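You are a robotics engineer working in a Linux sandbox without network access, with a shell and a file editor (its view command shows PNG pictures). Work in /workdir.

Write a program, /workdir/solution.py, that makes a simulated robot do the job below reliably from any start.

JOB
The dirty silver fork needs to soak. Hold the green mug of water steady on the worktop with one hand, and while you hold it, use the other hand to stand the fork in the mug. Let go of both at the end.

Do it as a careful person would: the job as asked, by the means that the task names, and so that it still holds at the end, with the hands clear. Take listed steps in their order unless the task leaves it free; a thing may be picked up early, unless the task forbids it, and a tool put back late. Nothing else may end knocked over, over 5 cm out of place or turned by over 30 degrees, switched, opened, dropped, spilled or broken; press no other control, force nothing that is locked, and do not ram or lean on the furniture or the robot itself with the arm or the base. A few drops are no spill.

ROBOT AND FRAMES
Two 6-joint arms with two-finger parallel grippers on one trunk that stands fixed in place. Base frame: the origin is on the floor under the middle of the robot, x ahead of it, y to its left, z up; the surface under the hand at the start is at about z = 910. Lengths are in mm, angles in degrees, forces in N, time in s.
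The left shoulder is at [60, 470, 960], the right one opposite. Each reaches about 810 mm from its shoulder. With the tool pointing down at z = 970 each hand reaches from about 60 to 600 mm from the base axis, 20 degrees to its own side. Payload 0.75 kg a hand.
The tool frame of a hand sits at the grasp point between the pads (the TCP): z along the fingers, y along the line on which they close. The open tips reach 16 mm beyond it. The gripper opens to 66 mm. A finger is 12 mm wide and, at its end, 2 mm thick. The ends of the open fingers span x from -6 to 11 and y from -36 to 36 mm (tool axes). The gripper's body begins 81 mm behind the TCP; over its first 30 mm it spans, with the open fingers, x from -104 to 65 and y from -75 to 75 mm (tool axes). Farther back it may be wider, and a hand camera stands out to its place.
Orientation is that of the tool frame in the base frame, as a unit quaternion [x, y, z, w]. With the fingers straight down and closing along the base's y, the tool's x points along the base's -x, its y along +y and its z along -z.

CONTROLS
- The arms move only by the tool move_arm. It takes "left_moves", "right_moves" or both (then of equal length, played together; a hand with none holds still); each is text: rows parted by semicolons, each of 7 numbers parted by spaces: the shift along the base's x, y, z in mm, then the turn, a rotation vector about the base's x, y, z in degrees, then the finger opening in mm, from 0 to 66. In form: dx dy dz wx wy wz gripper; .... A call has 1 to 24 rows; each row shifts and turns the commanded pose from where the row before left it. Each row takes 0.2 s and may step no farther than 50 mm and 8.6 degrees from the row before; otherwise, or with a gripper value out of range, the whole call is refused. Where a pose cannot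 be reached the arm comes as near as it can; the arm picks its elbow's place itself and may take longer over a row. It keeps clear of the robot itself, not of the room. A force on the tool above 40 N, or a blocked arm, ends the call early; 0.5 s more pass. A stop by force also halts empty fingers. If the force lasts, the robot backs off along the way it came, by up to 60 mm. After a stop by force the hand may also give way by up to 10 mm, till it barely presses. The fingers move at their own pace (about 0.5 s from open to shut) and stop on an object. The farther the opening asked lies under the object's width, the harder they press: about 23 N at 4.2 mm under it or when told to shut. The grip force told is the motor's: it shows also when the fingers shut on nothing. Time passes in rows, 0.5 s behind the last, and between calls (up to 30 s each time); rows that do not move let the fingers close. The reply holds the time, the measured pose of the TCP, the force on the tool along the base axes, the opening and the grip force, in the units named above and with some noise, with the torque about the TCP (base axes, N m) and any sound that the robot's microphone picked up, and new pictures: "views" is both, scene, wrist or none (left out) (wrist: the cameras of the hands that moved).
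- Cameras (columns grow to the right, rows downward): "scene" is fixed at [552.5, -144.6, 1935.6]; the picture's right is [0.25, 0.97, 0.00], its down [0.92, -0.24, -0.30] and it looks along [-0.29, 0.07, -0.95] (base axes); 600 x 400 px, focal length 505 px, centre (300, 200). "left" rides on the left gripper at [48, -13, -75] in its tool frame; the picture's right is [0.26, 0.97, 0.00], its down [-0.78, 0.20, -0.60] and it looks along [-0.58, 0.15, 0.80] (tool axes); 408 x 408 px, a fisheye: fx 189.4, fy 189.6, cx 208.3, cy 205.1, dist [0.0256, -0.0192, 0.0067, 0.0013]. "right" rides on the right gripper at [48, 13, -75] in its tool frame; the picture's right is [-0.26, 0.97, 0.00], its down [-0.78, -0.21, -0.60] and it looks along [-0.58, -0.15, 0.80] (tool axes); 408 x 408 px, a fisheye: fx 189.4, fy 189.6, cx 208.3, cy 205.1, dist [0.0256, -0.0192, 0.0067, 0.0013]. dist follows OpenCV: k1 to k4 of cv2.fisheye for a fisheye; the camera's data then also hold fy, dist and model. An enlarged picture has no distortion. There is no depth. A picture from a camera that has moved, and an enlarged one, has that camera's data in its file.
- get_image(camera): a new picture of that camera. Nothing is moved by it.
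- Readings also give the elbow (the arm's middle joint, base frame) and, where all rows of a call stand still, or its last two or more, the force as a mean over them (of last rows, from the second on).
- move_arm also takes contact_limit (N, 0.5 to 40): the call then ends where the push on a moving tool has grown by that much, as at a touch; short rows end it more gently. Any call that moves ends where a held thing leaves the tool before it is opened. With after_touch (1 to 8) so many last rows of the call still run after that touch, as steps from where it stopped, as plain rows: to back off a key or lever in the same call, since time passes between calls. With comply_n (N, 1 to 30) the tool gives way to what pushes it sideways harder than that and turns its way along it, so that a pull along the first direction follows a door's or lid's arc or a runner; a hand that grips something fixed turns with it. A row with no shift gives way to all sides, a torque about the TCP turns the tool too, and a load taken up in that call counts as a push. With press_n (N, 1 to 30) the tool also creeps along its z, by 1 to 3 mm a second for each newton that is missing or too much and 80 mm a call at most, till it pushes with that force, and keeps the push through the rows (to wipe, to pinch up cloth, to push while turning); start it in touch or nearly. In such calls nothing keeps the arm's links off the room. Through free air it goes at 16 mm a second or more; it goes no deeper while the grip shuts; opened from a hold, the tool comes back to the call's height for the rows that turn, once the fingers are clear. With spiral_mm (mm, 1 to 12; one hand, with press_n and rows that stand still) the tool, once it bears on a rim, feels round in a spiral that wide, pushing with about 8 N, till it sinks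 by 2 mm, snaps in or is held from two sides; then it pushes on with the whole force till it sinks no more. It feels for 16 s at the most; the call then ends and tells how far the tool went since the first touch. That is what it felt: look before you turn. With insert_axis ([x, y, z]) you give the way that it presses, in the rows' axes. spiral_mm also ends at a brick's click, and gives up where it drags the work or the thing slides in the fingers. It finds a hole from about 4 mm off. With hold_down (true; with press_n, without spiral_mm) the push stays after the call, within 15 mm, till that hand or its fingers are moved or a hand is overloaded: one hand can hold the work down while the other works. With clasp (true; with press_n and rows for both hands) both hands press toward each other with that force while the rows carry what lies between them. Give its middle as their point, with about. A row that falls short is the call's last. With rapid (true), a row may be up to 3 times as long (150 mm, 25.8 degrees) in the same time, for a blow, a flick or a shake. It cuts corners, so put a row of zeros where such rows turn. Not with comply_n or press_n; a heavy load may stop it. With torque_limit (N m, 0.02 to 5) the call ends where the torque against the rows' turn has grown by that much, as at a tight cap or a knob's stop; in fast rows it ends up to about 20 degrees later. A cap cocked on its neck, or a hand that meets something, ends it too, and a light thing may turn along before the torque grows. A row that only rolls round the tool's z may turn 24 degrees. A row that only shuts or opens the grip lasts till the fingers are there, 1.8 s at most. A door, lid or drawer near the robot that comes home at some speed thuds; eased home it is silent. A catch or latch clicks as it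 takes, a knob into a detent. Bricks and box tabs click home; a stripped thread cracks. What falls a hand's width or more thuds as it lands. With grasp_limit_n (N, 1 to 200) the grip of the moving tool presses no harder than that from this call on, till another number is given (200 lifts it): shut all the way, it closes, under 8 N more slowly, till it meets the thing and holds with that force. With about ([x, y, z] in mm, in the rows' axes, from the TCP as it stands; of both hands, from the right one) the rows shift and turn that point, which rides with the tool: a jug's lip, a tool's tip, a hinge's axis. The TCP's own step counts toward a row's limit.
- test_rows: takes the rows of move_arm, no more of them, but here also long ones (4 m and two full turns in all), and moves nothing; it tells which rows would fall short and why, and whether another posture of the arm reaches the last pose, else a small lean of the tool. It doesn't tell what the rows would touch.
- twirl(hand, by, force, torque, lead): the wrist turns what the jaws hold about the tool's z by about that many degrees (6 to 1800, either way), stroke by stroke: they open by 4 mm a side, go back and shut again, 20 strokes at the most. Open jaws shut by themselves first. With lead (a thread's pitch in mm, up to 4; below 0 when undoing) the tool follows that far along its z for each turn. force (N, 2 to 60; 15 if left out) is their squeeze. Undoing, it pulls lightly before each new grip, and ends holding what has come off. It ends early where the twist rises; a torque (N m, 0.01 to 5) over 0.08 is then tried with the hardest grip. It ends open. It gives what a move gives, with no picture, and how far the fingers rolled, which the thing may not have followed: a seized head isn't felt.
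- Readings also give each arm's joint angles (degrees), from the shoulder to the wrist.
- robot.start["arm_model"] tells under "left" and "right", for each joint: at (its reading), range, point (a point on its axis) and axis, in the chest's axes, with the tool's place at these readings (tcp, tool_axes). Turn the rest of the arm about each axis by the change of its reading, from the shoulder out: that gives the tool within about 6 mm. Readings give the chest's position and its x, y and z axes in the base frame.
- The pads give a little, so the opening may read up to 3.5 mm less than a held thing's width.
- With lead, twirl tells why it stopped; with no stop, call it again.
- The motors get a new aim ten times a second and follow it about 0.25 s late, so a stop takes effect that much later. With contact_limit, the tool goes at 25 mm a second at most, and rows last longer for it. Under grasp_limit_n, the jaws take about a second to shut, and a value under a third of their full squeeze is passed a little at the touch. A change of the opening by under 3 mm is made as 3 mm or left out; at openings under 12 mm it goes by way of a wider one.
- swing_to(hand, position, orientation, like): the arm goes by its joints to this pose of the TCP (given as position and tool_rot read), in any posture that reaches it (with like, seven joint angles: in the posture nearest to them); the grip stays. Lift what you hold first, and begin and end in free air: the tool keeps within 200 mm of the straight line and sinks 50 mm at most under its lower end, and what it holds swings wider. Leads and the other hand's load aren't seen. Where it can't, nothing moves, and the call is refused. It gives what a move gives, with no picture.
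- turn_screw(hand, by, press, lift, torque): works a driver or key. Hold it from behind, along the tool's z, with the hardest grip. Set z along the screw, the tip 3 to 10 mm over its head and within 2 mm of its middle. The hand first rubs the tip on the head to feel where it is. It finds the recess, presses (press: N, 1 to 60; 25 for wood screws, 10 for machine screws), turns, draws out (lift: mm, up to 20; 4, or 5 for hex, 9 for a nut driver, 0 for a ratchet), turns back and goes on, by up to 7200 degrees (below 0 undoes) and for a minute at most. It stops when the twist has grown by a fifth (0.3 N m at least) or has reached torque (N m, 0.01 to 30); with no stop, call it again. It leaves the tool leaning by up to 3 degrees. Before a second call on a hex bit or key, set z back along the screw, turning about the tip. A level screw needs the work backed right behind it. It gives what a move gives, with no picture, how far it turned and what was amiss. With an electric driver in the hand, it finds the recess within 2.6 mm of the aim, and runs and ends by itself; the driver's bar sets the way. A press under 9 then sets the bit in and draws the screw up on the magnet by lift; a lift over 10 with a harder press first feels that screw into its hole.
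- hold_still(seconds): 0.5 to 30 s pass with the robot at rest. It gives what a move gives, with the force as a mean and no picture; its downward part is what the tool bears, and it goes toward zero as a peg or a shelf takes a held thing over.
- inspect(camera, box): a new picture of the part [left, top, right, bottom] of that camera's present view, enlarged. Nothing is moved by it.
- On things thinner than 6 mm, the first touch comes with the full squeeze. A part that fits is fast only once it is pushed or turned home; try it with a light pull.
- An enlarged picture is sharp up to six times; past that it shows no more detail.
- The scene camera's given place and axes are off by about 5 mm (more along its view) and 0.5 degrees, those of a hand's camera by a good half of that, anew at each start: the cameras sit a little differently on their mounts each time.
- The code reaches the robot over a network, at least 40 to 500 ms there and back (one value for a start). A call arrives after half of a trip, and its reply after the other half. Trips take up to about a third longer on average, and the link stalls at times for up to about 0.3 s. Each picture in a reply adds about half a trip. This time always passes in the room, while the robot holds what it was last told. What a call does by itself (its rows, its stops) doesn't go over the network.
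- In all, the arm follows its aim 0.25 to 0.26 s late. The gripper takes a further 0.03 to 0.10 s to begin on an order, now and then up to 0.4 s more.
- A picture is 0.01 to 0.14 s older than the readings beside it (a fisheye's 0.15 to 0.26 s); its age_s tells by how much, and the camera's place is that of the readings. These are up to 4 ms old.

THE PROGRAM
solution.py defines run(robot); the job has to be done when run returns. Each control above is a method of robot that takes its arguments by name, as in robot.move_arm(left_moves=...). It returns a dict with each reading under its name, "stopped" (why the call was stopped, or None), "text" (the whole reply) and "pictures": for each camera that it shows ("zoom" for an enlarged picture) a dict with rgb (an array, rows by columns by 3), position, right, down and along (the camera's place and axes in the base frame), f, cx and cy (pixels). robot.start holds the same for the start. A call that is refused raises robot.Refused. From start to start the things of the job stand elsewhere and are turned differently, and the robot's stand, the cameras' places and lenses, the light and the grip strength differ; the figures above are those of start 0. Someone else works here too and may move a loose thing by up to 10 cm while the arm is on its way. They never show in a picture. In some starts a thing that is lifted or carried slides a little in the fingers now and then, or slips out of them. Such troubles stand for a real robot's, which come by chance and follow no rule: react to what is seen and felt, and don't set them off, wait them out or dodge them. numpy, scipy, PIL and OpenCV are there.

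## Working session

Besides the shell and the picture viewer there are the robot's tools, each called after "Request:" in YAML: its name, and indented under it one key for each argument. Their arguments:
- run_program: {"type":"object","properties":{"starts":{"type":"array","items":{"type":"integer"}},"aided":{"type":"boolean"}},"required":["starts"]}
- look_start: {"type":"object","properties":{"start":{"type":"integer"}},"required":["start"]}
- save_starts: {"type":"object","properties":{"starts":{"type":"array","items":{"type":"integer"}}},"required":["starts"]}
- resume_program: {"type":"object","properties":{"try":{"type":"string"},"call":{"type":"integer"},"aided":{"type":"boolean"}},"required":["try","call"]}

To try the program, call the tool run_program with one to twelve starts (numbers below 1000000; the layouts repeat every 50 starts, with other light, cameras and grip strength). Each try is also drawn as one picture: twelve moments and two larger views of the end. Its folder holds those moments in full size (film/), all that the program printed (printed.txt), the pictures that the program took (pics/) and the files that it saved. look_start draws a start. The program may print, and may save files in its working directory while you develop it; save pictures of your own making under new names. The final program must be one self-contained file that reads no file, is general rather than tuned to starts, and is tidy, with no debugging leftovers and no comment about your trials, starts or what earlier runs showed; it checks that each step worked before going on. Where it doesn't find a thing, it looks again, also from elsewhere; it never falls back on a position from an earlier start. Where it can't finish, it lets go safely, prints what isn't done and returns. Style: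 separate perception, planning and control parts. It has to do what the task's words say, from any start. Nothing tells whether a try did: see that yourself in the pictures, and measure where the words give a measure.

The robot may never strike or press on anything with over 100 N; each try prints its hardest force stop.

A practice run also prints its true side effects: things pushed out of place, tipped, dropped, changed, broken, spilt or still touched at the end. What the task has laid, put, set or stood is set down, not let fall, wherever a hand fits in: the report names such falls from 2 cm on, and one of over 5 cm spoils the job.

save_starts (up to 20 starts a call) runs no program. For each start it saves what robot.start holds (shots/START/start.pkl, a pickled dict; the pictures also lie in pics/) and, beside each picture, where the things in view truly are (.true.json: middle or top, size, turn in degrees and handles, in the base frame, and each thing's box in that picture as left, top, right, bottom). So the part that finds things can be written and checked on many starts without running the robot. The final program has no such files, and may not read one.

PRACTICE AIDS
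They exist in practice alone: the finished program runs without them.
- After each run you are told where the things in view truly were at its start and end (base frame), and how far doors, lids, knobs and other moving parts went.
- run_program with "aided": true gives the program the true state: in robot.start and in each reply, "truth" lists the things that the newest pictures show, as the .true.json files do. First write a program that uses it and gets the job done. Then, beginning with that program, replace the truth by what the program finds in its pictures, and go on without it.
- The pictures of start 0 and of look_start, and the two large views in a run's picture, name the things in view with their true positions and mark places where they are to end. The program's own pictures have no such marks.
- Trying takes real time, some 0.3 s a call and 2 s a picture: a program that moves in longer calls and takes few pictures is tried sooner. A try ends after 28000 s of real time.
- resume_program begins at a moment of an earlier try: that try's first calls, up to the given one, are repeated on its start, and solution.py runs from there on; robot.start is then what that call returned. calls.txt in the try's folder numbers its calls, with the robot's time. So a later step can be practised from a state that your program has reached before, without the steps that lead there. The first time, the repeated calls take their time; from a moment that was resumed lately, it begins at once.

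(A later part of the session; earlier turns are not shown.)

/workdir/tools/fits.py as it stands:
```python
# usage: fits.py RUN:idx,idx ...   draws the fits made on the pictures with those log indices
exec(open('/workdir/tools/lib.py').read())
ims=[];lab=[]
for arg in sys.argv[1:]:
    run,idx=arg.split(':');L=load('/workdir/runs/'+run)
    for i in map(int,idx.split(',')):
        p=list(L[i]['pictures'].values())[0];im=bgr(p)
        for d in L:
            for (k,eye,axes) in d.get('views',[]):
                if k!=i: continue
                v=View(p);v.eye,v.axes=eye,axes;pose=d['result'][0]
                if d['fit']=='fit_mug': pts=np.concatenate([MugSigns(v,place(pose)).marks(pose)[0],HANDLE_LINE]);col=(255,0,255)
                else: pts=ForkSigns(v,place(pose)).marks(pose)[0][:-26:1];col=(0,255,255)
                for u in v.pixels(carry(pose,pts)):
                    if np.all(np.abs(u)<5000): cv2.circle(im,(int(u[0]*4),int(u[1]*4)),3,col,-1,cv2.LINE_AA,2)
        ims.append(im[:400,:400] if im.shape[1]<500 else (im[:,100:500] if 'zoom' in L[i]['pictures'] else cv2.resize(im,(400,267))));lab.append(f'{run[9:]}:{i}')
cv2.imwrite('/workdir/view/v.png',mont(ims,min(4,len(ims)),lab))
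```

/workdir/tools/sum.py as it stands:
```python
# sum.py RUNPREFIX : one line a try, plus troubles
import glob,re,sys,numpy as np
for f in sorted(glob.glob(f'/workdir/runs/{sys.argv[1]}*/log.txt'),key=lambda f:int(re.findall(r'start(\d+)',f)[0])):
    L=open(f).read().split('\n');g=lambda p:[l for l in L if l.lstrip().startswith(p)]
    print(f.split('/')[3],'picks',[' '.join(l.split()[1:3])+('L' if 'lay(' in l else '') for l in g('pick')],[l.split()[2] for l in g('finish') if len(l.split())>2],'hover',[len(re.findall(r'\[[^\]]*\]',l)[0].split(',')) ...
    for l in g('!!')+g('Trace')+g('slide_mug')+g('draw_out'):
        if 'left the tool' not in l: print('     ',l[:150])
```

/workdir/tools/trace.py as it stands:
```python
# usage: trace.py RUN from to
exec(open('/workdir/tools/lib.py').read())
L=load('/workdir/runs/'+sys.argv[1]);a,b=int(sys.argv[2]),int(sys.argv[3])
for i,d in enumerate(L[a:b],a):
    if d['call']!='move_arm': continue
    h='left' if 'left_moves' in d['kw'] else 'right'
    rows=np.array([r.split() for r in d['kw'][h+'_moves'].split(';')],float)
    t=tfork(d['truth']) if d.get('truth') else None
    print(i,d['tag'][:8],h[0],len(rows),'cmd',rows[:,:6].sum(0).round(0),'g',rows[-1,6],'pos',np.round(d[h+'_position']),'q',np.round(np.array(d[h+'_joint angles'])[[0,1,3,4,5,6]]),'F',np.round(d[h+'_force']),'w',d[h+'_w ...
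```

Request:
run_program:
  starts: [175,202,252,302,150,110,165,186]
  aided: true

```text
start 175: the program ran to its end; ended at 193 s after 87 calls; force stops 0; side effects: none; picture: runs/034_start175/film.png
truly, at the start (base frame, mm): dirty mug middle [472.0, 110.0, 957.0], turned 2.0 degrees; dirty fork middle [375.0, -15.0, 921.0], turned -147.0 degrees; mug coffee top [454.0, 109.0, 917.0], turned 2.0 degrees; dirty spoon middle [317.0, -300.0, 919.0], turned -90.0 degrees; dishwasher program dial middle [240.0, 229.0, 777.0], turned to 0.0 degrees (shut 0.0, open 240.0); dirty mug middle [540.0, 412.0, 963.0], turned -90.0 degrees
truly, at the end (base frame, mm): dirty mug middle [474.0, 105.0, 957.0], turned -5.0 degrees; dirty fork middle [459.0, 78.0, 996.0], turned 97.0 degrees; mug coffee top [456.0, 107.0, 917.0], turned -5.0 degrees; dirty spoon middle [317.0, -300.0, 919.0], turned -90.0 degrees; dirty mug middle [540.0, 412.0, 963.0], turned -90.0 degrees; round trivet middle [538.0, 426.0, 913.0], turned -90.0 degrees; sink stopper middle [285.0, 671.0, 918.0], turned -105.0 degrees; cereal bowl middle [585.0, -525.0, 944.0], turned -90.0 degrees; carrot end middle [573.0, -509.0, 924.0], turned -90.0 degrees; carrot end middle [571.0, -540.0, 924.0], turned -90.0 degrees; cucumber end middle [601.0, -525.0, 924.0], turned -90.0 degrees; dirty tumbler middle [540.0, -665.0, 956.0], turned -90.0 degrees
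truly, parts that move: dishwasher program dial turns from 0 (shut) to 240 (open) degrees: 0 at the start, 0 to 0 on the way, 0 at the end; top drawer slides from 0 (shut) to 475 (open) mm: 0 at the start, 0 to 0 on the way, 0 at the end; second drawer slides from 0 (shut) to 475 (open) mm: 0 at the start, 0 to 0 on the way, 0 at the end; disposer button slides from 0 (shut) to 6 (open) mm: -0 at the start, -0 to -0 on the way, -0 at the end; wall cupboard light button slides from 0 (shut) to 2 (open) mm: -0 at the start, -0 to -0 on the way, -0 at the end
Done: the fork stands in the mug, and both hands are clear.

start 202: the program ran to its end; ended at 217 s after 104 calls; force stops 0; side effects: none; picture: runs/034_start202/film.png
truly, at the start (base frame, mm): dirty mug middle [582.0, 194.0, 957.0], turned -90.0 degrees; dirty fork middle [455.0, 37.0, 921.0], turned 173.0 degrees; mug coffee top [582.0, 212.0, 917.0], turned -90.0 degrees; dirty spoon middle [400.0, -243.0, 919.0], turned -90.0 degrees; dirty mug middle [590.0, 362.0, 963.0], turned -90.0 degrees; round trivet middle [588.0, 376.0, 913.0], turned -90.0 degrees; cereal bowl middle [635.0, -575.0, 944.0], turned -90.0 degrees; dishwasher program dial middle [290.0, 179.0, 777.0], turned to 0.0 degrees (shut 0.0, open 240.0); sink stopper middle [335.0, 621.0, 918.0], turned -105.0 degrees; top drawer middle [512.0, -462.0, 779.0], slid to 0.0 (shut 0.0, open 475.0); cucumber end middle [651.0, -575.0, 924.0], turned -90.0 degrees; dirty tumbler middle [590.0, -715.0, 956.0], turned -90.0 degrees
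truly, at the end (base frame, mm): dirty mug middle [571.0, 163.0, 957.0], turned -96.0 degrees; dirty fork middle [591.0, 162.0, 997.0], turned 133.0 degrees; mug coffee top [572.0, 180.0, 917.0], turned -96.0 degrees; sink stopper middle [335.0, 621.0, 918.0], turned -105.0 degrees; dirty spoon middle [400.0, -243.0, 919.0], turned -90.0 degrees; dirty mug middle [590.0, 362.0, 963.0], turned -90.0 degrees; round trivet middle [588.0, 376.0, 913.0], turned -90.0 degrees
truly, parts that move: dishwasher program dial turns from 0 (shut) to 240 (open) degrees: 0 at the start, 0 to 0 on the way, 0 at the end; top drawer slides from 0 (shut) to 475 (open) mm: 0 at the start, 0 to 0 on the way, 0 at the end; disposer button slides from 0 (shut) to 6 (open) mm: -0 at the start, -0 to -0 on the way, -0 at the end
Done: the fork stands in the mug, and both hands are clear.

start 252: the program ran to its end; ended at 384 s after 184 calls; force stops 0; side effects: none; picture: runs/034_start252/film.png
truly, at the start (base frame, mm): dirty mug middle [582.0, 194.0, 957.0], turned -90.0 degrees; dirty fork middle [455.0, 37.0, 921.0], turned 173.0 degrees; mug coffee top [582.0, 212.0, 917.0], turned -90.0 degrees; dirty spoon middle [400.0, -243.0, 919.0], turned -90.0 degrees; dishwasher program dial middle [290.0, 179.0, 777.0], turned to 0.0 degrees (shut 0.0, open 240.0); dirty mug middle [590.0, 362.0, 963.0], turned -90.0 degrees; cereal bowl middle [635.0, -575.0, 944.0], turned -90.0 degrees; round trivet middle [588.0, 376.0, 913.0], turned -90.0 degrees; top drawer middle [512.0, -462.0, 779.0], slid to 0.0 (shut 0.0, open 475.0); cucumber end middle [651.0, -575.0, 924.0], turned -90.0 degrees; dirty tumbler middle [590.0, -715.0, 956.0], turned -90.0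 degrees
truly, at the end (base frame, mm): dirty mug middle [580.0, 185.0, 957.0], turned -88.0 degrees; dirty fork middle [562.0, 180.0, 997.0], turned 55.0 degrees; mug coffee top [579.0, 203.0, 917.0], turned -88.0 degrees; sink stopper middle [335.0, 621.0, 918.0], turned -105.0 degrees; dirty spoon middle [400.0, -243.0, 919.0], turned -90.0 degrees; dirty mug middle [590.0, 362.0, 963.0], turned -90.0 degrees; round trivet middle [588.0, 376.0, 913.0], turned -90.0 degrees
truly, parts that move: dishwasher program dial turns from 0 (shut) to 240 (open) degrees: 0 at the start, 0 to 0 on the way, 0 at the end; top drawer slides from 0 (shut) to 475 (open) mm: 0 at the start, 0 to 0 on the way, 0 at the end; disposer button slides from 0 (shut) to 6 (open) mm: -0 at the start, -0 to -0 on the way, -0 at the end
Done: the fork stands in the mug, and both hands are clear.

start 302: the program ran to its end; ended at 228 s after 106 calls; force stops 1, the hardest at 40 N; side effects: none; picture: runs/034_start302/film.png
truly, at the start (base frame, mm): dirty mug middle [582.0, 194.0, 957.0], turned -90.0 degrees; dirty fork middle [455.0, 37.0, 921.0], turned 173.0 degrees; mug coffee top [582.0, 212.0, 917.0], turned -90.0 degrees; dirty spoon middle [400.0, -243.0, 919.0], turned -90.0 degrees; dishwasher program dial middle [290.0, 179.0, 777.0], turned to 0.0 degrees (shut 0.0, open 240.0); dirty mug middle [590.0, 362.0, 963.0], turned -90.0 degrees; cereal bowl middle [635.0, -575.0, 944.0], turned -90.0 degrees; round trivet middle [588.0, 376.0, 913.0], turned -90.0 degrees; top drawer middle [512.0, -462.0, 779.0], slid to 0.0 (shut 0.0, open 475.0); cucumber end middle [651.0, -575.0, 924.0], turned -90.0 degrees; dirty tumbler middle [590.0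, -715.0, 956.0], turned -90.0 degrees
truly, at the end (base frame, mm): dirty mug middle [562.0, 172.0, 957.0], turned -101.0 degrees; dirty fork middle [531.0, 198.0, 1005.0], turned -15.0 degrees; mug coffee top [565.0, 190.0, 917.0], turned -101.0 degrees; sink stopper middle [335.0, 621.0, 918.0], turned -105.0 degrees; dirty spoon middle [400.0, -243.0, 919.0], turned -90.0 degrees; dirty mug middle [590.0, 362.0, 963.0], turned -90.0 degrees; round trivet middle [588.0, 376.0, 913.0], turned -90.0 degrees
truly, parts that move: dishwasher program dial turns from 0 (shut) to 240 (open) degrees: 0 at the start, 0 to 0 on the way, 0 at the end; top drawer slides from 0 (shut) to 475 (open) mm: 0 at the start, 0 to 0 on the way, 0 at the end; disposer button slides from 0 (shut) to 6 (open) mm: -0 at the start, -0 to -0 on the way, -0 at the end
Done: the fork stands in the mug, and both hands are clear.

start 150: the program ran to its end; ended at 116 s after 60 calls; force stops 0; side effects: none; picture: runs/034_start150/film.png
truly, at the start (base frame, mm): dirty mug middle [410.0, 220.0, 957.0], turned -43.0 degrees; dirty fork middle [447.0, -51.0, 921.0], turned -40.0 degrees; dirty spoon middle [400.0, -283.0, 919.0], turned -90.0 degrees; dirty mug middle [590.0, 362.0, 963.0], turned -90.0 degrees; round trivet middle [588.0, 376.0, 913.0], turned -90.0 degrees; dishwasher program dial middle [290.0, 179.0, 777.0], turned to 0.0 degrees (shut 0.0, open 240.0); sink stopper middle [335.0, 621.0, 918.0], turned -105.0 degrees; carrot end middle [623.0, -559.0, 924.0], turned -90.0 degrees; cereal bowl middle [635.0, -575.0, 944.0], turned -90.0 degrees; carrot end middle [621.0, -590.0, 924.0], turned -90.0 degrees; top drawer middle [512.0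, -462.0, 779.0], slid to 0.0 (shut 0.0, open 475.0); cucumber end middle [651.0, -575.0, 924.0], turned -90.0 degrees; dirty tumbler middle [590.0, -715.0, 956.0], turned -90.0 degrees
truly, at the end (base frame, mm): dirty mug middle [410.0, 219.0, 957.0], turned -43.0 degrees; dirty fork middle [421.0, 220.0, 998.0], turned 152.0 degrees; mug coffee top [397.0, 232.0, 917.0], turned -43.0 degrees; dirty spoon middle [400.0, -283.0, 919.0], turned -90.0 degrees; sink stopper middle [335.0, 621.0, 918.0], turned -105.0 degrees; dirty mug middle [590.0, 362.0, 963.0], turned -90.0 degrees; round trivet middle [588.0, 376.0, 913.0], turned -90.0 degrees
truly, parts that move: dishwasher program dial turns from 0 (shut) to 240 (open) degrees: 0 at the start, 0 to 0 on the way, 0 at the end; top drawer slides from 0 (shut) to 475 (open) mm: 0 at the start, 0 to 0 on the way, 0 at the end; disposer button slides from 0 (shut) to 6 (open) mm: -0 at the start, -0 to -0 on the way, -0 at the end
Done: the fork stands in the mug, and both hands are clear.

start 110: the program ran to its end; ended at 200 s after 98 calls; force stops 0; side effects: none; picture: runs/034_start110/film.png
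truly, at the start (base frame, mm): dirty mug middle [509.0, 131.0, 957.0], turned -111.0 degrees; dirty fork middle [489.0, -225.0, 921.0], turned 165.0 degrees; mug coffee top [515.0, 148.0, 917.0], turned -111.0 degrees; dirty mug middle [540.0, 312.0, 963.0], turned -90.0 degrees; round trivet middle [538.0, 326.0, 913.0], turned -90.0 degrees; dirty spoon middle [405.0, -400.0, 919.0], turned -90.0 degrees
truly, at the end (base frame, mm): dirty mug middle [509.0, 131.0, 957.0], turned -111.0 degrees; dirty fork middle [536.0, 132.0, 998.0], turned 144.0 degrees; mug coffee top [515.0, 148.0, 917.0], turned -111.0 degrees; dirty spoon middle [405.0, -400.0, 919.0], turned -90.0 degrees; sink stopper middle [285.0, 571.0, 918.0], turned -105.0 degrees; dirty mug middle [540.0, 312.0, 963.0], turned -90.0 degrees; round trivet middle [538.0, 326.0, 913.0], turned -90.0 degrees; carrot end middle [573.0, -609.0, 924.0], turned -90.0 degrees; cereal bowl middle [585.0, -625.0, 944.0], turned -90.0 degrees; dirty dinner plate middle [625.0, -405.0, 922.0], turned -90.0 degrees
truly, parts that move: second drawer slides from 0 (shut) to 475 (open) mm: 0 at the start, 0 to 0 on the way, 0 at the end; disposer button slides from 0 (shut) to 6 (open) mm: -0 at the start, -0 to -0 on the way, -0 at the end
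Done: the fork stands in the mug, and both hands are clear.

start 165: the program ran to its end; ended at 190 s after 101 calls; force stops 0; side effects: none; picture: runs/034_start165/film.png
truly, at the start (base frame, mm): dirty mug middle [580.0, 186.0, 957.0], turned 173.0 degrees; dirty fork middle [505.0, -110.0, 921.0], turned -132.0 degrees; mug coffee top [598.0, 184.0, 917.0], turned 173.0 degrees; dirty spoon middle [400.0, -310.0, 919.0], turned -90.0 degrees; dirty mug middle [590.0, 312.0, 963.0], turned -90.0 degrees; dishwasher program dial middle [290.0, 129.0, 777.0], turned to 0.0 degrees (shut 0.0, open 240.0); round trivet middle [588.0, 326.0, 913.0], turned -90.0 degrees; cereal bowl middle [635.0, -625.0, 944.0], turned -90.0 degrees; top drawer middle [512.0, -512.0, 779.0], slid to 0.0 (shut 0.0, open 475.0); dirty dinner plate middle [675.0, -405.0, 922.0], turned -90.0 degrees; cucumber end middle [651.0, -625.0, 924.0], turned -90.0 degrees
truly, at the end (base frame, mm): dirty mug middle [580.0, 186.0, 957.0], turned 173.0 degrees; dirty fork middle [577.0, 165.0, 997.0], turned 49.0 degrees; mug coffee top [598.0, 184.0, 917.0], turned 173.0 degrees; dirty spoon middle [400.0, -310.0, 919.0], turned -90.0 degrees; sink stopper middle [335.0, 571.0, 918.0], turned -105.0 degrees; dirty mug middle [590.0, 312.0, 963.0], turned -90.0 degrees; round trivet middle [588.0, 326.0, 913.0], turned -90.0 degrees
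truly, parts that move: dishwasher program dial turns from 0 (shut) to 240 (open) degrees: 0 at the start, 0 to 0 on the way, 0 at the end; top drawer slides from 0 (shut) to 475 (open) mm: 0 at the start, 0 to 0 on the way, 0 at the end; disposer button slides from 0 (shut) to 6 (open) mm: -0 at the start, -0 to -0 on the way, -0 at the end
Done: the fork stands in the mug, and both hands are clear.

start 186: the program ran to its end; ended at 125 s after 62 calls; force stops 0; side effects: none; picture: runs/034_start186/film.png
truly, at the start (base frame, mm): dirty mug middle [427.0, 299.0, 957.0], turned 58.0 degrees; dirty fork middle [579.0, -37.0, 921.0], turned 60.0 degrees; mug coffee top [417.0, 284.0, 917.0], turned 58.0 degrees; dirty spoon middle [400.0, -237.0, 919.0], turned -90.0 degrees; dirty mug middle [590.0, 362.0, 963.0], turned -90.0 degrees; round trivet middle [588.0, 376.0, 913.0], turned -90.0 degrees; dishwasher program dial middle [290.0, 179.0, 777.0], turned to 0.0 degrees (shut 0.0, open 240.0); sink stopper middle [335.0, 621.0, 918.0], turned -105.0 degrees; cereal bowl middle [635.0, -575.0, 944.0], turned -90.0 degrees; top drawer middle [512.0, -462.0, 779.0], slid to 0.0 (shut 0.0, open 475.0); cucumber end middle [651.0, -575.0, 924.0], turned -90.0 degrees; dirty tumbler middle [590.0, -715.0, 956.0], turned -90.0 degrees
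truly, at the end (base frame, mm): dirty mug middle [426.0, 300.0, 957.0], turned 59.0 degrees; dirty fork middle [403.0, 259.0, 996.0], turned 60.0 degrees; mug coffee top [417.0, 284.0, 917.0], turned 59.0 degrees; sink stopper middle [335.0, 621.0, 918.0], turned -105.0 degrees; dirty spoon middle [400.0, -237.0, 919.0], turned -90.0 degrees; dirty mug middle [590.0, 362.0, 963.0], turned -90.0 degrees; round trivet middle [588.0, 376.0, 913.0], turned -90.0 degrees
truly, parts that move: dishwasher program dial turns from 0 (shut) to 240 (open) degrees: 0 at the start, 0 to 0 on the way, 0 at the end; top drawer slides from 0 (shut) to 475 (open) mm: 0 at the start, 0 to 0 on the way, 0 at the end; disposer button slides from 0 (shut) to 6 (open) mm: -0 at the start, -0 to -0 on the way, -0 at the end
Done: the fork stands in the mug, and both hands are clear.
```

```bash
cd /workdir; python3 tools/sum.py 034 | cut -c1-260; grep -vE "^    (mug|fork) " runs/034_start252/log.txt | cut -c1-200
```

```text
034_start110 picks ['2.5 rightL', '0.1 left', '0.8 left'] ['H'] hover [3] ['[3. 5. 3.]'] stand [] calls 138 real 365 clock 198.5
      !! take_fork the fork isn't where it was | F 350 -113 921 y-114 t0 z910 M 515 148 y-111
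      draw_out [-42.  12.   0.]
034_start150 picks ['2.3 left'] ['T'] hover [3] ['[-13.  -2.   4.]'] stand [] calls 84 real 217 clock 115.7
034_start165 picks ['5.8 rightL', '4.9 rightL', '2.8 right'] ['H', 'H'] hover [3] ['[12. -4. -5.]'] stand [] calls 143 real 362 clock 189.7
      !! take_fork the fork isn't where it was | F 491 -50 921 y-134 t0 z910 M 598 183 y173
034_start175 picks ['4.4 rightL', '2.5 right'] ['H'] hover [3] ['[ 1. -7. 15.]'] stand [] calls 119 real 346 clock 191.7
034_start186 picks ['1.9 right'] ['H'] hover [3] ['[8. 4. 6.]'] stand [] calls 84 real 237 clock 124.1
      draw_out [-22. -38.  -0.]
034_start202 picks ['10.6 leftL', '4.4 leftL', '2.5 left'] ['H'] hover [3] ['[ 4. -1. 11.]'] stand [] calls 146 real 396 clock 215.4
      slide_mug left 1 [-19.5 -33.8   0. ] | F 455 37 921 y173 t0 z910 M 572 180 y-96
034_start252 picks ['9.7 leftL', '9.1 leftL', '8.2 leftL', '8.3 leftL', '8.4 leftL', '8.3 leftL', '6.5 right', '7.2 right'] ['W'] hover [3] ['[ 6. -6. -5.]'] stand [] calls 271 real 657 clock 382.3
      !! hold_mug the fingers have missed the mug | F 455 37 921 y173 t0 z910 M 583 214 y-86
      !! slide_mug the left arm was stopped | F 455 37 921 y173 t0 z910 M 581 200 y-89
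      !! hold_mug the fingers have missed the mug | F 455 37 921 y173 t0 z910 M 582 201 y-86
      !! hold_mug the fingers have missed the mug | F 455 37 921 y173 t0 z910 M 584 203 y-81
      !! lay_fork the fork slipped out of the fingers | F 458 34 921 y168 t0 z910 M 584 203 y-81
      !! take_fork the fork isn't where it was | F 368 71 921 y120 t0 z910 M 584 203 y-81
034_start302 picks ['8.4 leftL', '3.6 leftL', '1.1 left'] ['H'] hover [3] ['[ -6. -14.   4.]'] stand [] calls 148 real 402 clock 226.3
      !! stop right 137 stopped in row 3 (right hand): the force on the tool passed its limit at 40 N (the reading q [51. 56. 36. -2. 18. -7.]
      slide_mug left 1 [-33.8 -19.5   0. ] | F 455 37 921 y173 t0 z910 M 564 191 y-102
survey fork(452 36 910 y173) lie0 mug(579 213 910 y-90) front 284.0 | F 455 37 921 y173 t0 z910 M 582 212 y-89
pick 9.7 left lay(380 0 910 y119) x-19 pitch 120 cant 0 cam -1
!! hold_mug the fingers have missed the mug | F 455 37 921 y173 t0 z910 M 583 214 y-86
survey fork(452 36 910 y173) lie0 mug(580 215 910 y-86) front 284.0 | F 455 37 921 y173 t0 z910 M 583 214 y-86
pick 9.1 left lay(380 0 910 y119) x-19 pitch 120 cant 0 cam -1
hold_mug w 8.8 | F 455 37 921 y173 t0 z910 M 583 216 y-86
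!! stop left 53 stopped in row 11 (left hand): the held thing left the tool; the commanded pose is now the q [-50.  36.  74.  68.  56. -95.]
!! slide_mug the left arm was stopped | F 455 37 921 y173 t0 z910 M 581 200 y-89
survey fork(452 36 910 y173) lie0 mug(578 201 910 y-89) front 284.0 | F 455 37 921 y173 t0 z910 M 581 200 y-89
pick 8.2 left lay(380 0 910 y119) x-19 pitch 120 cant 0 cam -1
!! hold_mug the fingers have missed the mug | F 455 37 921 y173 t0 z910 M 582 201 y-86
survey fork(452 36 910 y173) lie0 mug(579 202 910 y-86) front 284.0 | F 455 37 921 y173 t0 z910 M 582 201 y-86
pick 8.3 left lay(380 0 910 y119) x-19 pitch 120 cant 0 cam -1
!! hold_mug the fingers have missed the mug | F 455 37 921 y173 t0 z910 M 584 203 y-81
survey fork(452 36 910 y173) lie0 mug(581 203 910 y-81) front 284.0 | F 455 37 921 y173 t0 z910 M 584 203 y-81
pick 8.4 left lay(380 0 910 y119) x-19 pitch 120 cant 0 cam -1
    touch True moved [ 0.  1. -5.  0. -1. -0.] above limit 23 w 34.8
    held_fork [135] [-2, -2, -1, -1, -3, 0] 0.58 0.19  
take_fork w 7.0 | F 453 43 958 y173 t1 z946 M 584 203 y-81
!! stop left 137 stopped in row 5 (left hand): the held thing left the tool; the commanded pose is now the  q [-54.  26.  67.  14.  58. -31.]
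!! lay_fork the fork slipped out of the fingers | F 458 34 921 y168 t0 z910 M 584 203 y-81
survey fork(455 34 910 y168) lie0 mug(581 203 910 y-81) front 284.0 | F 458 34 921 y168 t0 z910 M 584 203 y-81
pick 8.3 left lay(380 0 910 y119) x-19 pitch 120 cant 0 cam -1
    touch True moved [-0. -1. -6. -1. -0. -1.] above limit 23 w 33.2
    held_fork [163] [3, -1, 1, 0, -3, 0] 0.6 0.14  
take_fork w 7.0 | F 458 35 964 y168 t1 z953 M 584 203 y-81
    touch True moved [  1.  -0. -16.  -0.  -1.  -0.] above limit 27 w 7.0
lay_fork | F 381 -8 921 y119 t0 z910 M 584 203 y-81
survey fork(379 -9 910 y119) lie0 mug(581 203 910 y-81) front 284.0 | F 381 -8 921 y119 t0 z910 M 584 203 y-81
pick 6.5 right  x-70 pitch 62 cant 0 cam -1
!! take_fork the fork isn't where it was | F 368 71 921 y120 t0 z910 M 584 203 y-81
survey fork(365 69 910 y120) lie0 mug(581 203 910 y-81) front 284.0 | F 368 71 921 y120 t0 z910 M 584 203 y-81
pick 7.2 right  x-70 pitch 62 cant -4 cam -1
    touch True moved [-0.  0. -8.  0.  0. -0.] above limit 19 w 34.1
    held_fork [216] [2, 2, 1, 1, -1, -1] 0.6 0.38  
take_fork w 9.9 | F 366 72 961 y119 t0 z950 M 584 203 y-81
find_mug_again (581 203 910 y-81) | F 366 72 961 y119 t0 z950 M 584 203 y-81
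finish 6.1 W facing -120
    held_fork [223] [0, 1, -1, 0, 1, 0] 0.67 0.43  
    raised_fork [228, 232, 235] [6, -6, -5, -3, -4, 2] [0.56, 0.55, 0.14] [0.33, 0.13, 0.57] tips [ 585.  195. 1039.] | F 558 153 1124 y55 t126 z1038 M 584 203 y-81
approach_mug err [ 6. -6. -5.]
hold_mug w 4.6 | F 558 153 1125 y55 t126 z1039 M 579 203 y-88
    touch False moved [ -3.  -2. -42.   0.  -0.   0.] above limit -8 w 9.9
    touch True moved [ -7.  -7. -29.   4.  -3.   0.] above limit 26 w 9.9
lower_fork 
find_mug_again (576 204 910 y-87) | F 562 180 997 y55 t132 z917 M 579 203 y-88
check_end | F 562 180 997 y55 t132 z917 M 579 203 y-88
calls 271 real 657 clock 382.3
```

```bash
cd /workdir && grep -nE "^    mug|!!|hold_mug" runs/034_start252/log.txt | cut -c1-120 | sed -n 1,32p; python3 tools/trace.py 034_start252 12 56 | cut -c1-190; cat /tmp/q2.py
```

```text
1:    mug [6] [7, 42, 0, 0, 0, -90] 0.61 0.84  
2:    mug [3] [-1, 0, 0, 0, 0, 0] 0.33 0.85  
4:    mug [3] [-1, 0, 0, 0, 0, 0] 0.33 0.85  
5:    mug [4] [-10, -2, 0, 0, 0, 0] 0.39 0.45  
6:    mug [5] [32, 6, 0, 0, 0, -6] 0.41 0.6  
9:    mug [17] [-4, 2, -1, 0, 1, -2] 0.45 1.12  
10:    mug [20] [1, 1, 0, 1, -1, 0] 0.41 1.16  
11:!! hold_mug the fingers have missed the mug | F 455 37 921 y173 t0 z910 M 583 214 y-86
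12:    mug [32] [5, 43, 0, 0, 0, -86] 0.6 0.83  
13:    mug [29] [-1, 0, 0, 0, 0, 0] 0.32 0.74  
15:    mug [29] [-1, 0, 0, 0, 0, 0] 0.32 0.74  
16:    mug [30] [-10, -3, 0, 0, 0, 3] 0.38 0.31  
17:    mug [31] [32, 5, 0, 0, 0, -3] 0.38 0.55  
20:    mug [43] [-4, 3, -1, 0, 0, -5] 0.41 1.23  
21:    mug [46] [1, 1, 0, 1, 0, 0] 0.34 1.34  
22:    mug [51] [0, 2, 0, 0, 0, 0] 0.66 0.72  
23:hold_mug w 8.8 | F 455 37 921 y173 t0 z910 M 583 216 y-86
24:!! stop left 53 stopped in row 11 (left hand): the held thing left the tool; the commanded pose is now the q [-50.  3
25:!! slide_mug the left arm was stopped | F 455 37 921 y173 t0 z910 M 581 200 y-89
26:    mug [62] [7, 42, 0, 0, 0, -89] 0.58 0.84  
27:    mug [59] [-1, 0, 0, 0, 0, 0] 0.32 0.79  
29:    mug [59] [-1, 0, 0, 0, 0, 0] 0.32 0.79  
30:    mug [60] [-10, -2, 0, 0, 0, 3] 0.38 0.34  
31:    mug [61] [31, 5, 0, 0, 0, -6] 0.39 0.59  
34:    mug [73] [-4, 4, -1, -1, 0, -4] 0.43 1.23  
35:    mug [76] [2, 0, 1, 1, -1, -1] 0.34 1.28  
36:!! hold_mug the fingers have missed the mug | F 455 37 921 y173 t0 z910 M 582 201 y-86
37:    mug [88] [8, 42, 0, 0, 0, -86] 0.58 0.83  
38:    mug [85] [-1, 0, 0, 0, 0, 0] 0.31 0.73  
40:    mug [85] [-1, 0, 0, 0, 0, 0] 0.31 0.73  
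41:    mug [86] [-11, -2, 0, 0, 0, 3] 0.4 0.29  
42:    mug [87] [30, 5, 0, 0, 0, -3] 0.36 0.6  
15 slide_mu l 24 cmd [ 205. -325. -232.   18.  -14.   51.] g 66.0 pos [ 523.  114. 1006.] q [ 55.  39.  62. -62.  76.  94.] F [ 1. -1.  5.] w 66.0  
16 slide_mu l 2 cmd [ 0. -0. -9.  1.  1.  0.] g 66.0 pos [524. 114. 993.] q [ 55.  40.  62. -62.  77.  94.] F [-4.  7.  2.] w 66.0  
19 hold_mug l 4 cmd [18. 18. 13. -2. -1. -2.] g 30.0 pos [541. 130. 985.] q [ 52.  38.  67. -63.  70.  95.] F [ 15. -21.  -2.] w 29.9  
22 hold_mug l 8 cmd [ 31.   9. -40.   2.   0.   0.] g 30.0 pos [568. 141. 963.] q [ 49.  42.  65. -64.  68.  95.] F [-15.  16.   0.] w 29.9  
23 hold_mug l 2 cmd [-3.  2. 12. -1. -0.  0.] g 30.0 pos [568. 141. 963.] q [ 49.  42.  65. -64.  68.  95.] F [ 0.  0. -2.] w 29.9  
24 hold_mug l 6 cmd [0. 0. 0. 0. 0. 0.] g 0.0 pos [568. 142. 963.] q [ 49.  42.  65. -64.  68.  95.] F [ 5. -7. -1.] w 0.0  
25  l 3 cmd [0. 0. 0. 0. 0. 0.] g 30.0 pos [568. 142. 962.] q [ 49.  41.  65. -64.  68.  95.] F [-3.  3. -1.] w 29.9  
26  l 10 cmd [-54. -20.  44.  -2.   1.   0.] g 30.0 pos [518. 120. 998.] q [ 54.  36.  67. -62.  74.  95.] F [ 7. -6. -6.] w 29.9  
27 survey l 24 cmd [-194.  317.  211.  -16.   16.  -48.] g 66.0 pos [ 328.  441. 1235.] q [-13. -34.  96.  27.  83. -33.] F [10.  0. 10.] w 66.0  
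28 survey l 2 cmd [-5. -1.  3.  0. -2. -1.] g 66.0 pos [ 322.  440. 1239.] q [-14. -35.  96.  28.  83. -35.] F [ 8. -1. 10.] w 66.0  
41 slide_mu l 24 cmd [ 208. -313. -234.   14.  -15.   41.] g 66.0 pos [ 524.  127. 1004.] q [ 53.  30.  76. -65.  63.  95.] F [-0.  1.  4.] w 66.0  
42 slide_mu l 2 cmd [ 0. -0. -9.  1.  1.  0.] g 66.0 pos [524. 126. 994.] q [ 53.  31.  76. -65.  63.  95.] F [-1.  3.  5.] w 66.0  
45 hold_mug l 6 cmd [17. 18. 11. -2. -2. -5.] g 30.0 pos [541. 141. 984.] q [ 49.  29.  82. -68.  54.  95.] F [ 12. -15.  -4.] w 36.1  
48 hold_mug l 8 cmd [ 35.   3. -37.   2.   1.   0.] g 30.0 pos [573. 147. 964.] q [ 46.  34.  78. -69.  52.  95.] F [-15.  13.   1.] w 30.1  
49 hold_mug l 2 cmd [-2.  2. 12. -0. -1.  0.] g 30.0 pos [573. 147. 965.] q [ 46.  34.  78. -69.  52.  95.] F [ 1. -3. -1.] w 30.1  
50 hold_mug l 6 cmd [0. 0. 0. 0. 0. 0.] g 0.0 pos [572. 147. 966.] q [ 46.  34.  78. -69.  53.  95.] F [ 1. -2. -0.] w 8.8  
53 slide_mu l 14 cmd [-21. -37. -11.   1.   1.   0.] g 0.0 pos [557. 120. 964.] q [ 50.  36.  74. -68.  56.  95.] F [-1.  1. -1.] w 0.0 stopped in row 11 (left hand): the held thing left the
54  l 3 cmd [0. 0. 0. 0. 0. 0.] g 30.0 pos [557. 120. 964.] q [ 50.  36.  74. -68.  56.  95.] F [-1.  2. -1.] w 29.9  
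55  l 11 cmd [-65. -16.  54.  -2.  -1.   0.] g 30.0 pos [ 496.  100. 1008.] q [ 57.  29.  78. -66.  63.  95.] F [ 14. -18.  -2.] w 29.9  
exec(open('/workdir/tools/lib.py').read())
import os
rows=[]
for run in sorted(glob.glob('/workdir/runs/0*')):
    if not os.path.exists(run+'/log.pkl') or int(run.split('/')[-1][:3])<int(sys.argv[1]): continue
    L=pickle.load(open(run+'/log.pkl','rb'))
    for i in [i for i,d in enumerate(L) if d['tag']=='hold_mug' and d['call']=='move_arm' and 'grasp_limit_n' in d['kw']]:
        h='left' if 'left_moves' in L[i]['kw'] else 'right'
        P=lambda d:shift(d[h+'_position'])@np.block([[Rotation.from_quat(d[h+'_tool_rot']).as_matrix(),np.zeros((3,1))],[np.zeros((1,3)),1]])
        prev=[d for d in L[:i] if d['call']=='move_arm'][-1]
        near=[d for d in L[:i] if d.get('fit')=='fit_mug'][-1]['result'][0]
        def mug(d):
            m=[t for t in d.get('truth') or [] if t['name']=='dirty mug' and t['centre'][2]<961.5 and t['size'][2]<100]
            return m[0] if m else None
        m0=[mug(d) for d in L[:i] if mug(d)];m1=[mug(d) for d in L[i:] if mug(d)]
        if not(m0 and m1): continue
        ax=lambda m:np.array(m['centre'])-18.8*heading(m['yaw'])
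        T=inverse(near)@P(prev);c=spot(T,4*Z);zz=T[:3,2]
        op=prev[h+'_width'];kind='H' if op>40 else ('T' if c[2]<75 else 'W')
        d=ax(m1[0])-ax(m0[-1]);e=ax(m1[-1])-ax(m0[-1])
        rows.append((kind,'%s %s %s w%4.1f at %s slope %2d swing %4d cam %d | moved %4.1f y%3d | end %4.1f y%3d'%(kind,run[14:].ljust(12),h[0],L[i][h+'_width'],c.round(0),-np.degrees(np.arcsin(zz[2])),wrap(bearing(zz)-180),T[2,0]<0,np.linalg.norm(d[:2]),wrap(m1[0]['yaw']-m0[-1]['yaw']),np.linalg.norm(e[:2]),wrap(m1[-1]['yaw']-m0[-1]['yaw']))))
for k,r in sorted(rows): print(r)
```

```bash
cd /workdir && python3 tools/fits.py 034_start252:17,20,43,46,73,76,51 034_start202:20 && python3 /tmp/q2.py 28 | grep "^T"
```

```text
Traceback (most recent call last):
  File "/workdir/tools/fits.py", line 7, in <module>
    p=list(L[i]['pictures'].values())[0];im=bgr(p)
      ~~~~~~~~~~~~~~~~~~~~~~~~~~~~~~~^^^
IndexError: list index out of range
```

View /workdir/view/v.png

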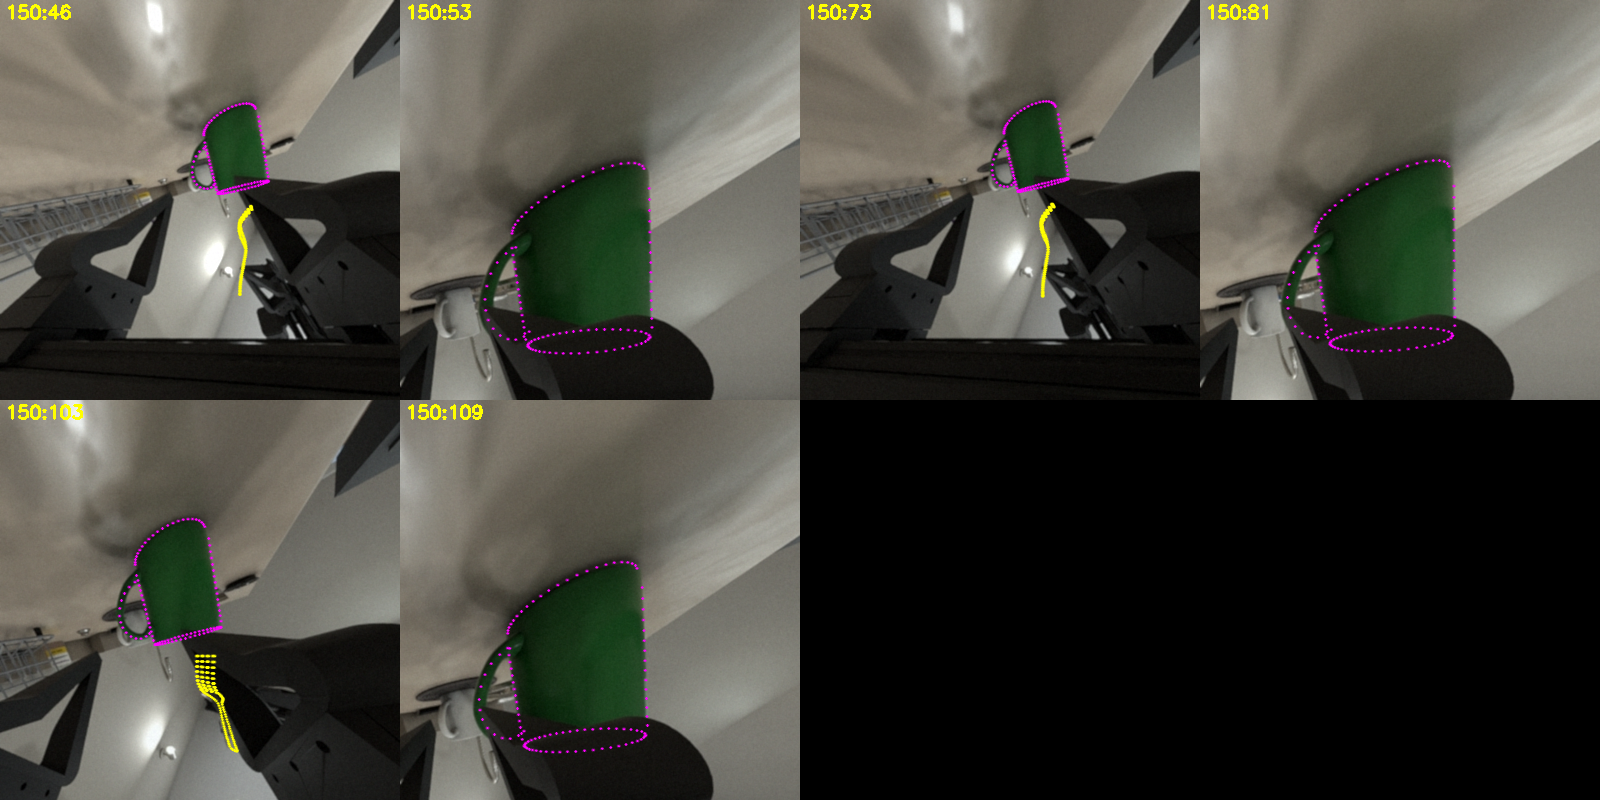

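```bash
cd /workdir && grep -E "^    mug" runs/034_start202/log.txt | sed -n 6,9p; python3 tools/fits.py 034_start252:17,20,43,46,73,76,51 ; python3 /tmp/q2.py 28 | grep "^T"
```

```text
    mug [17] [-8, 4, -1, 0, 0, -3] 0.39 1.31  
    mug [21] [1, 1, 0, 1, -1, -1] 0.31 1.3  
    mug [26] [0, -2, 0, 0, 0, 2] 0.58 0.75  
    mug [36] [11, 45, 0, 0, 0, -95] 0.63 0.8  
T 028_start50  r w11.5 at [71.  1. 59.] slope 25 swing  -77 cam 1 | moved  2.2 y  1 | end  2.9 y  1
T 029_start102 l w11.6 at [72.  1. 55.] slope 33 swing  -77 cam 1 | moved  2.3 y  3 | end 35.9 y  3
T 030_start74  l w13.5 at [73.  2. 58.] slope 33 swing  -64 cam 1 | moved  2.4 y  2 | end  2.3 y  1
T 031_start82  l w 0.6 at [72. -2. 59.] slope 49 swing   92 cam 1 | moved  4.8 y -4 | end 17.8 y -6
T 031_start82  l w 9.6 at [72. -1. 56.] slope 50 swing   91 cam 1 | moved  6.7 y -1 | end  2.8 y  2
T 032_start100 r w16.2 at [73.  1. 53.] slope 28 swing  -78 cam 1 | moved  0.0 y  0 | end  0.3 y  1
T 032_start124 r w14.9 at [72. -2. 52.] slope 42 swing   49 cam 1 | moved  4.0 y -4 | end  5.4 y -4
T 032_start132 r w16.2 at [73. -2. 48.] slope 28 swing  -91 cam 1 | moved  2.1 y  1 | end  3.2 y  0
T 032_start135 l w17.2 at [72. -0. 50.] slope 42 swing  -49 cam 0 | moved  1.9 y  4 | end  3.1 y  4
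T 032_start136 l w 0.4 at [73.  0. 51.] slope 43 swing   92 cam 1 | moved  5.5 y -7 | end  7.7 y -6
T 032_start136 l w 9.7 at [74. -0. 53.] slope 42 swing   92 cam 1 | moved  6.0 y -2 | end 25.9 y-15
T 032_start136 l w15.3 at [74. -0. 58.] slope 42 swing   92 cam 1 | moved  1.0 y  0 | end 18.5 y -8
T 032_start136 l w15.5 at [72. -0. 53.] slope 37 swing   92 cam 1 | moved  4.5 y -1 | end  2.1 y  2
T 032_start82  r w15.4 at [72.  0. 53.] slope 28 swing  -91 cam 1 | moved  1.0 y  1 | end  1.0 y  0
T 032_start87  l w16.1 at [69. -0. 53.] slope 42 swing  -49 cam 1 | moved  0.3 y  1 | end  0.3 y  1
T 032_start88  l w 0.0 at [73.  1. 51.] slope 43 swing  -50 cam 1 | moved  3.2 y  7 | end  5.3 y 13
T 032_start88  l w 0.0 at [75.  2. 49.] slope 43 swing  -50 cam 1 | moved  1.0 y  7 | end  2.3 y  6
T 032_start88  l w15.2 at [72. -0. 51.] slope 42 swing  -50 cam 1 | moved  2.0 y -1 | end  3.0 y -1
T 032_start88  l w15.2 at [72. -0. 53.] slope 42 swing  -49 cam 1 | moved  1.0 y  0 | end  1.4 y  0
T 032_start89  l w 0.0 at [73.  2. 52.] slope 42 swing  -50 cam 1 | moved  5.1 y 10 | end  3.8 y 12
T 032_start89  l w16.8 at [72.  0. 53.] slope 42 swing  -49 cam 1 | moved  1.4 y  2 | end  1.4 y  2
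T 033_start150 r w11.2 at [72.  1. 58.] slope 25 swing  -78 cam 1 | moved  1.5 y -1 | end  1.4 y  0
T 033_start182 r w12.1 at [76.  1. 55.] slope 25 swing  -92 cam 1 | moved  1.0 y  0 | end  1.5 y  3
T 034_start150 r w12.7 at [71.  1. 53.] slope 26 swing  -77 cam 1 | moved  1.0 y  0 | end  1.0 y  0
T 034_start202 l w13.7 at [74.  2. 57.] slope 29 swing  -78 cam 1 | moved  2.1 y  2 | end 32.4 y -6
T 034_start252 l w 0.0 at [72.  1. 53.] slope 29 swing  -78 cam 1 | moved  1.4 y  3 | end  3.8 y  1
T 034_start252 l w 0.0 at [73.  1. 55.] slope 25 swing  -64 cam 1 | moved  2.3 y  5 | end  3.9 y -2
T 034_start252 l w 0.0 at [73. -1. 53.] slope 29 swing  -63 cam 1 | moved  2.6 y  4 | end  9.4 y  2
T 034_start252 l w 8.8 at [72. -1. 54.] slope 29 swing  -78 cam 1 | moved  2.0 y  0 | end 11.8 y -2
T 034_start302 l w15.3 at [73.  0. 52.] slope 25 swing  -64 cam 1 | moved  2.3 y  3 | end 27.7 y-11
```

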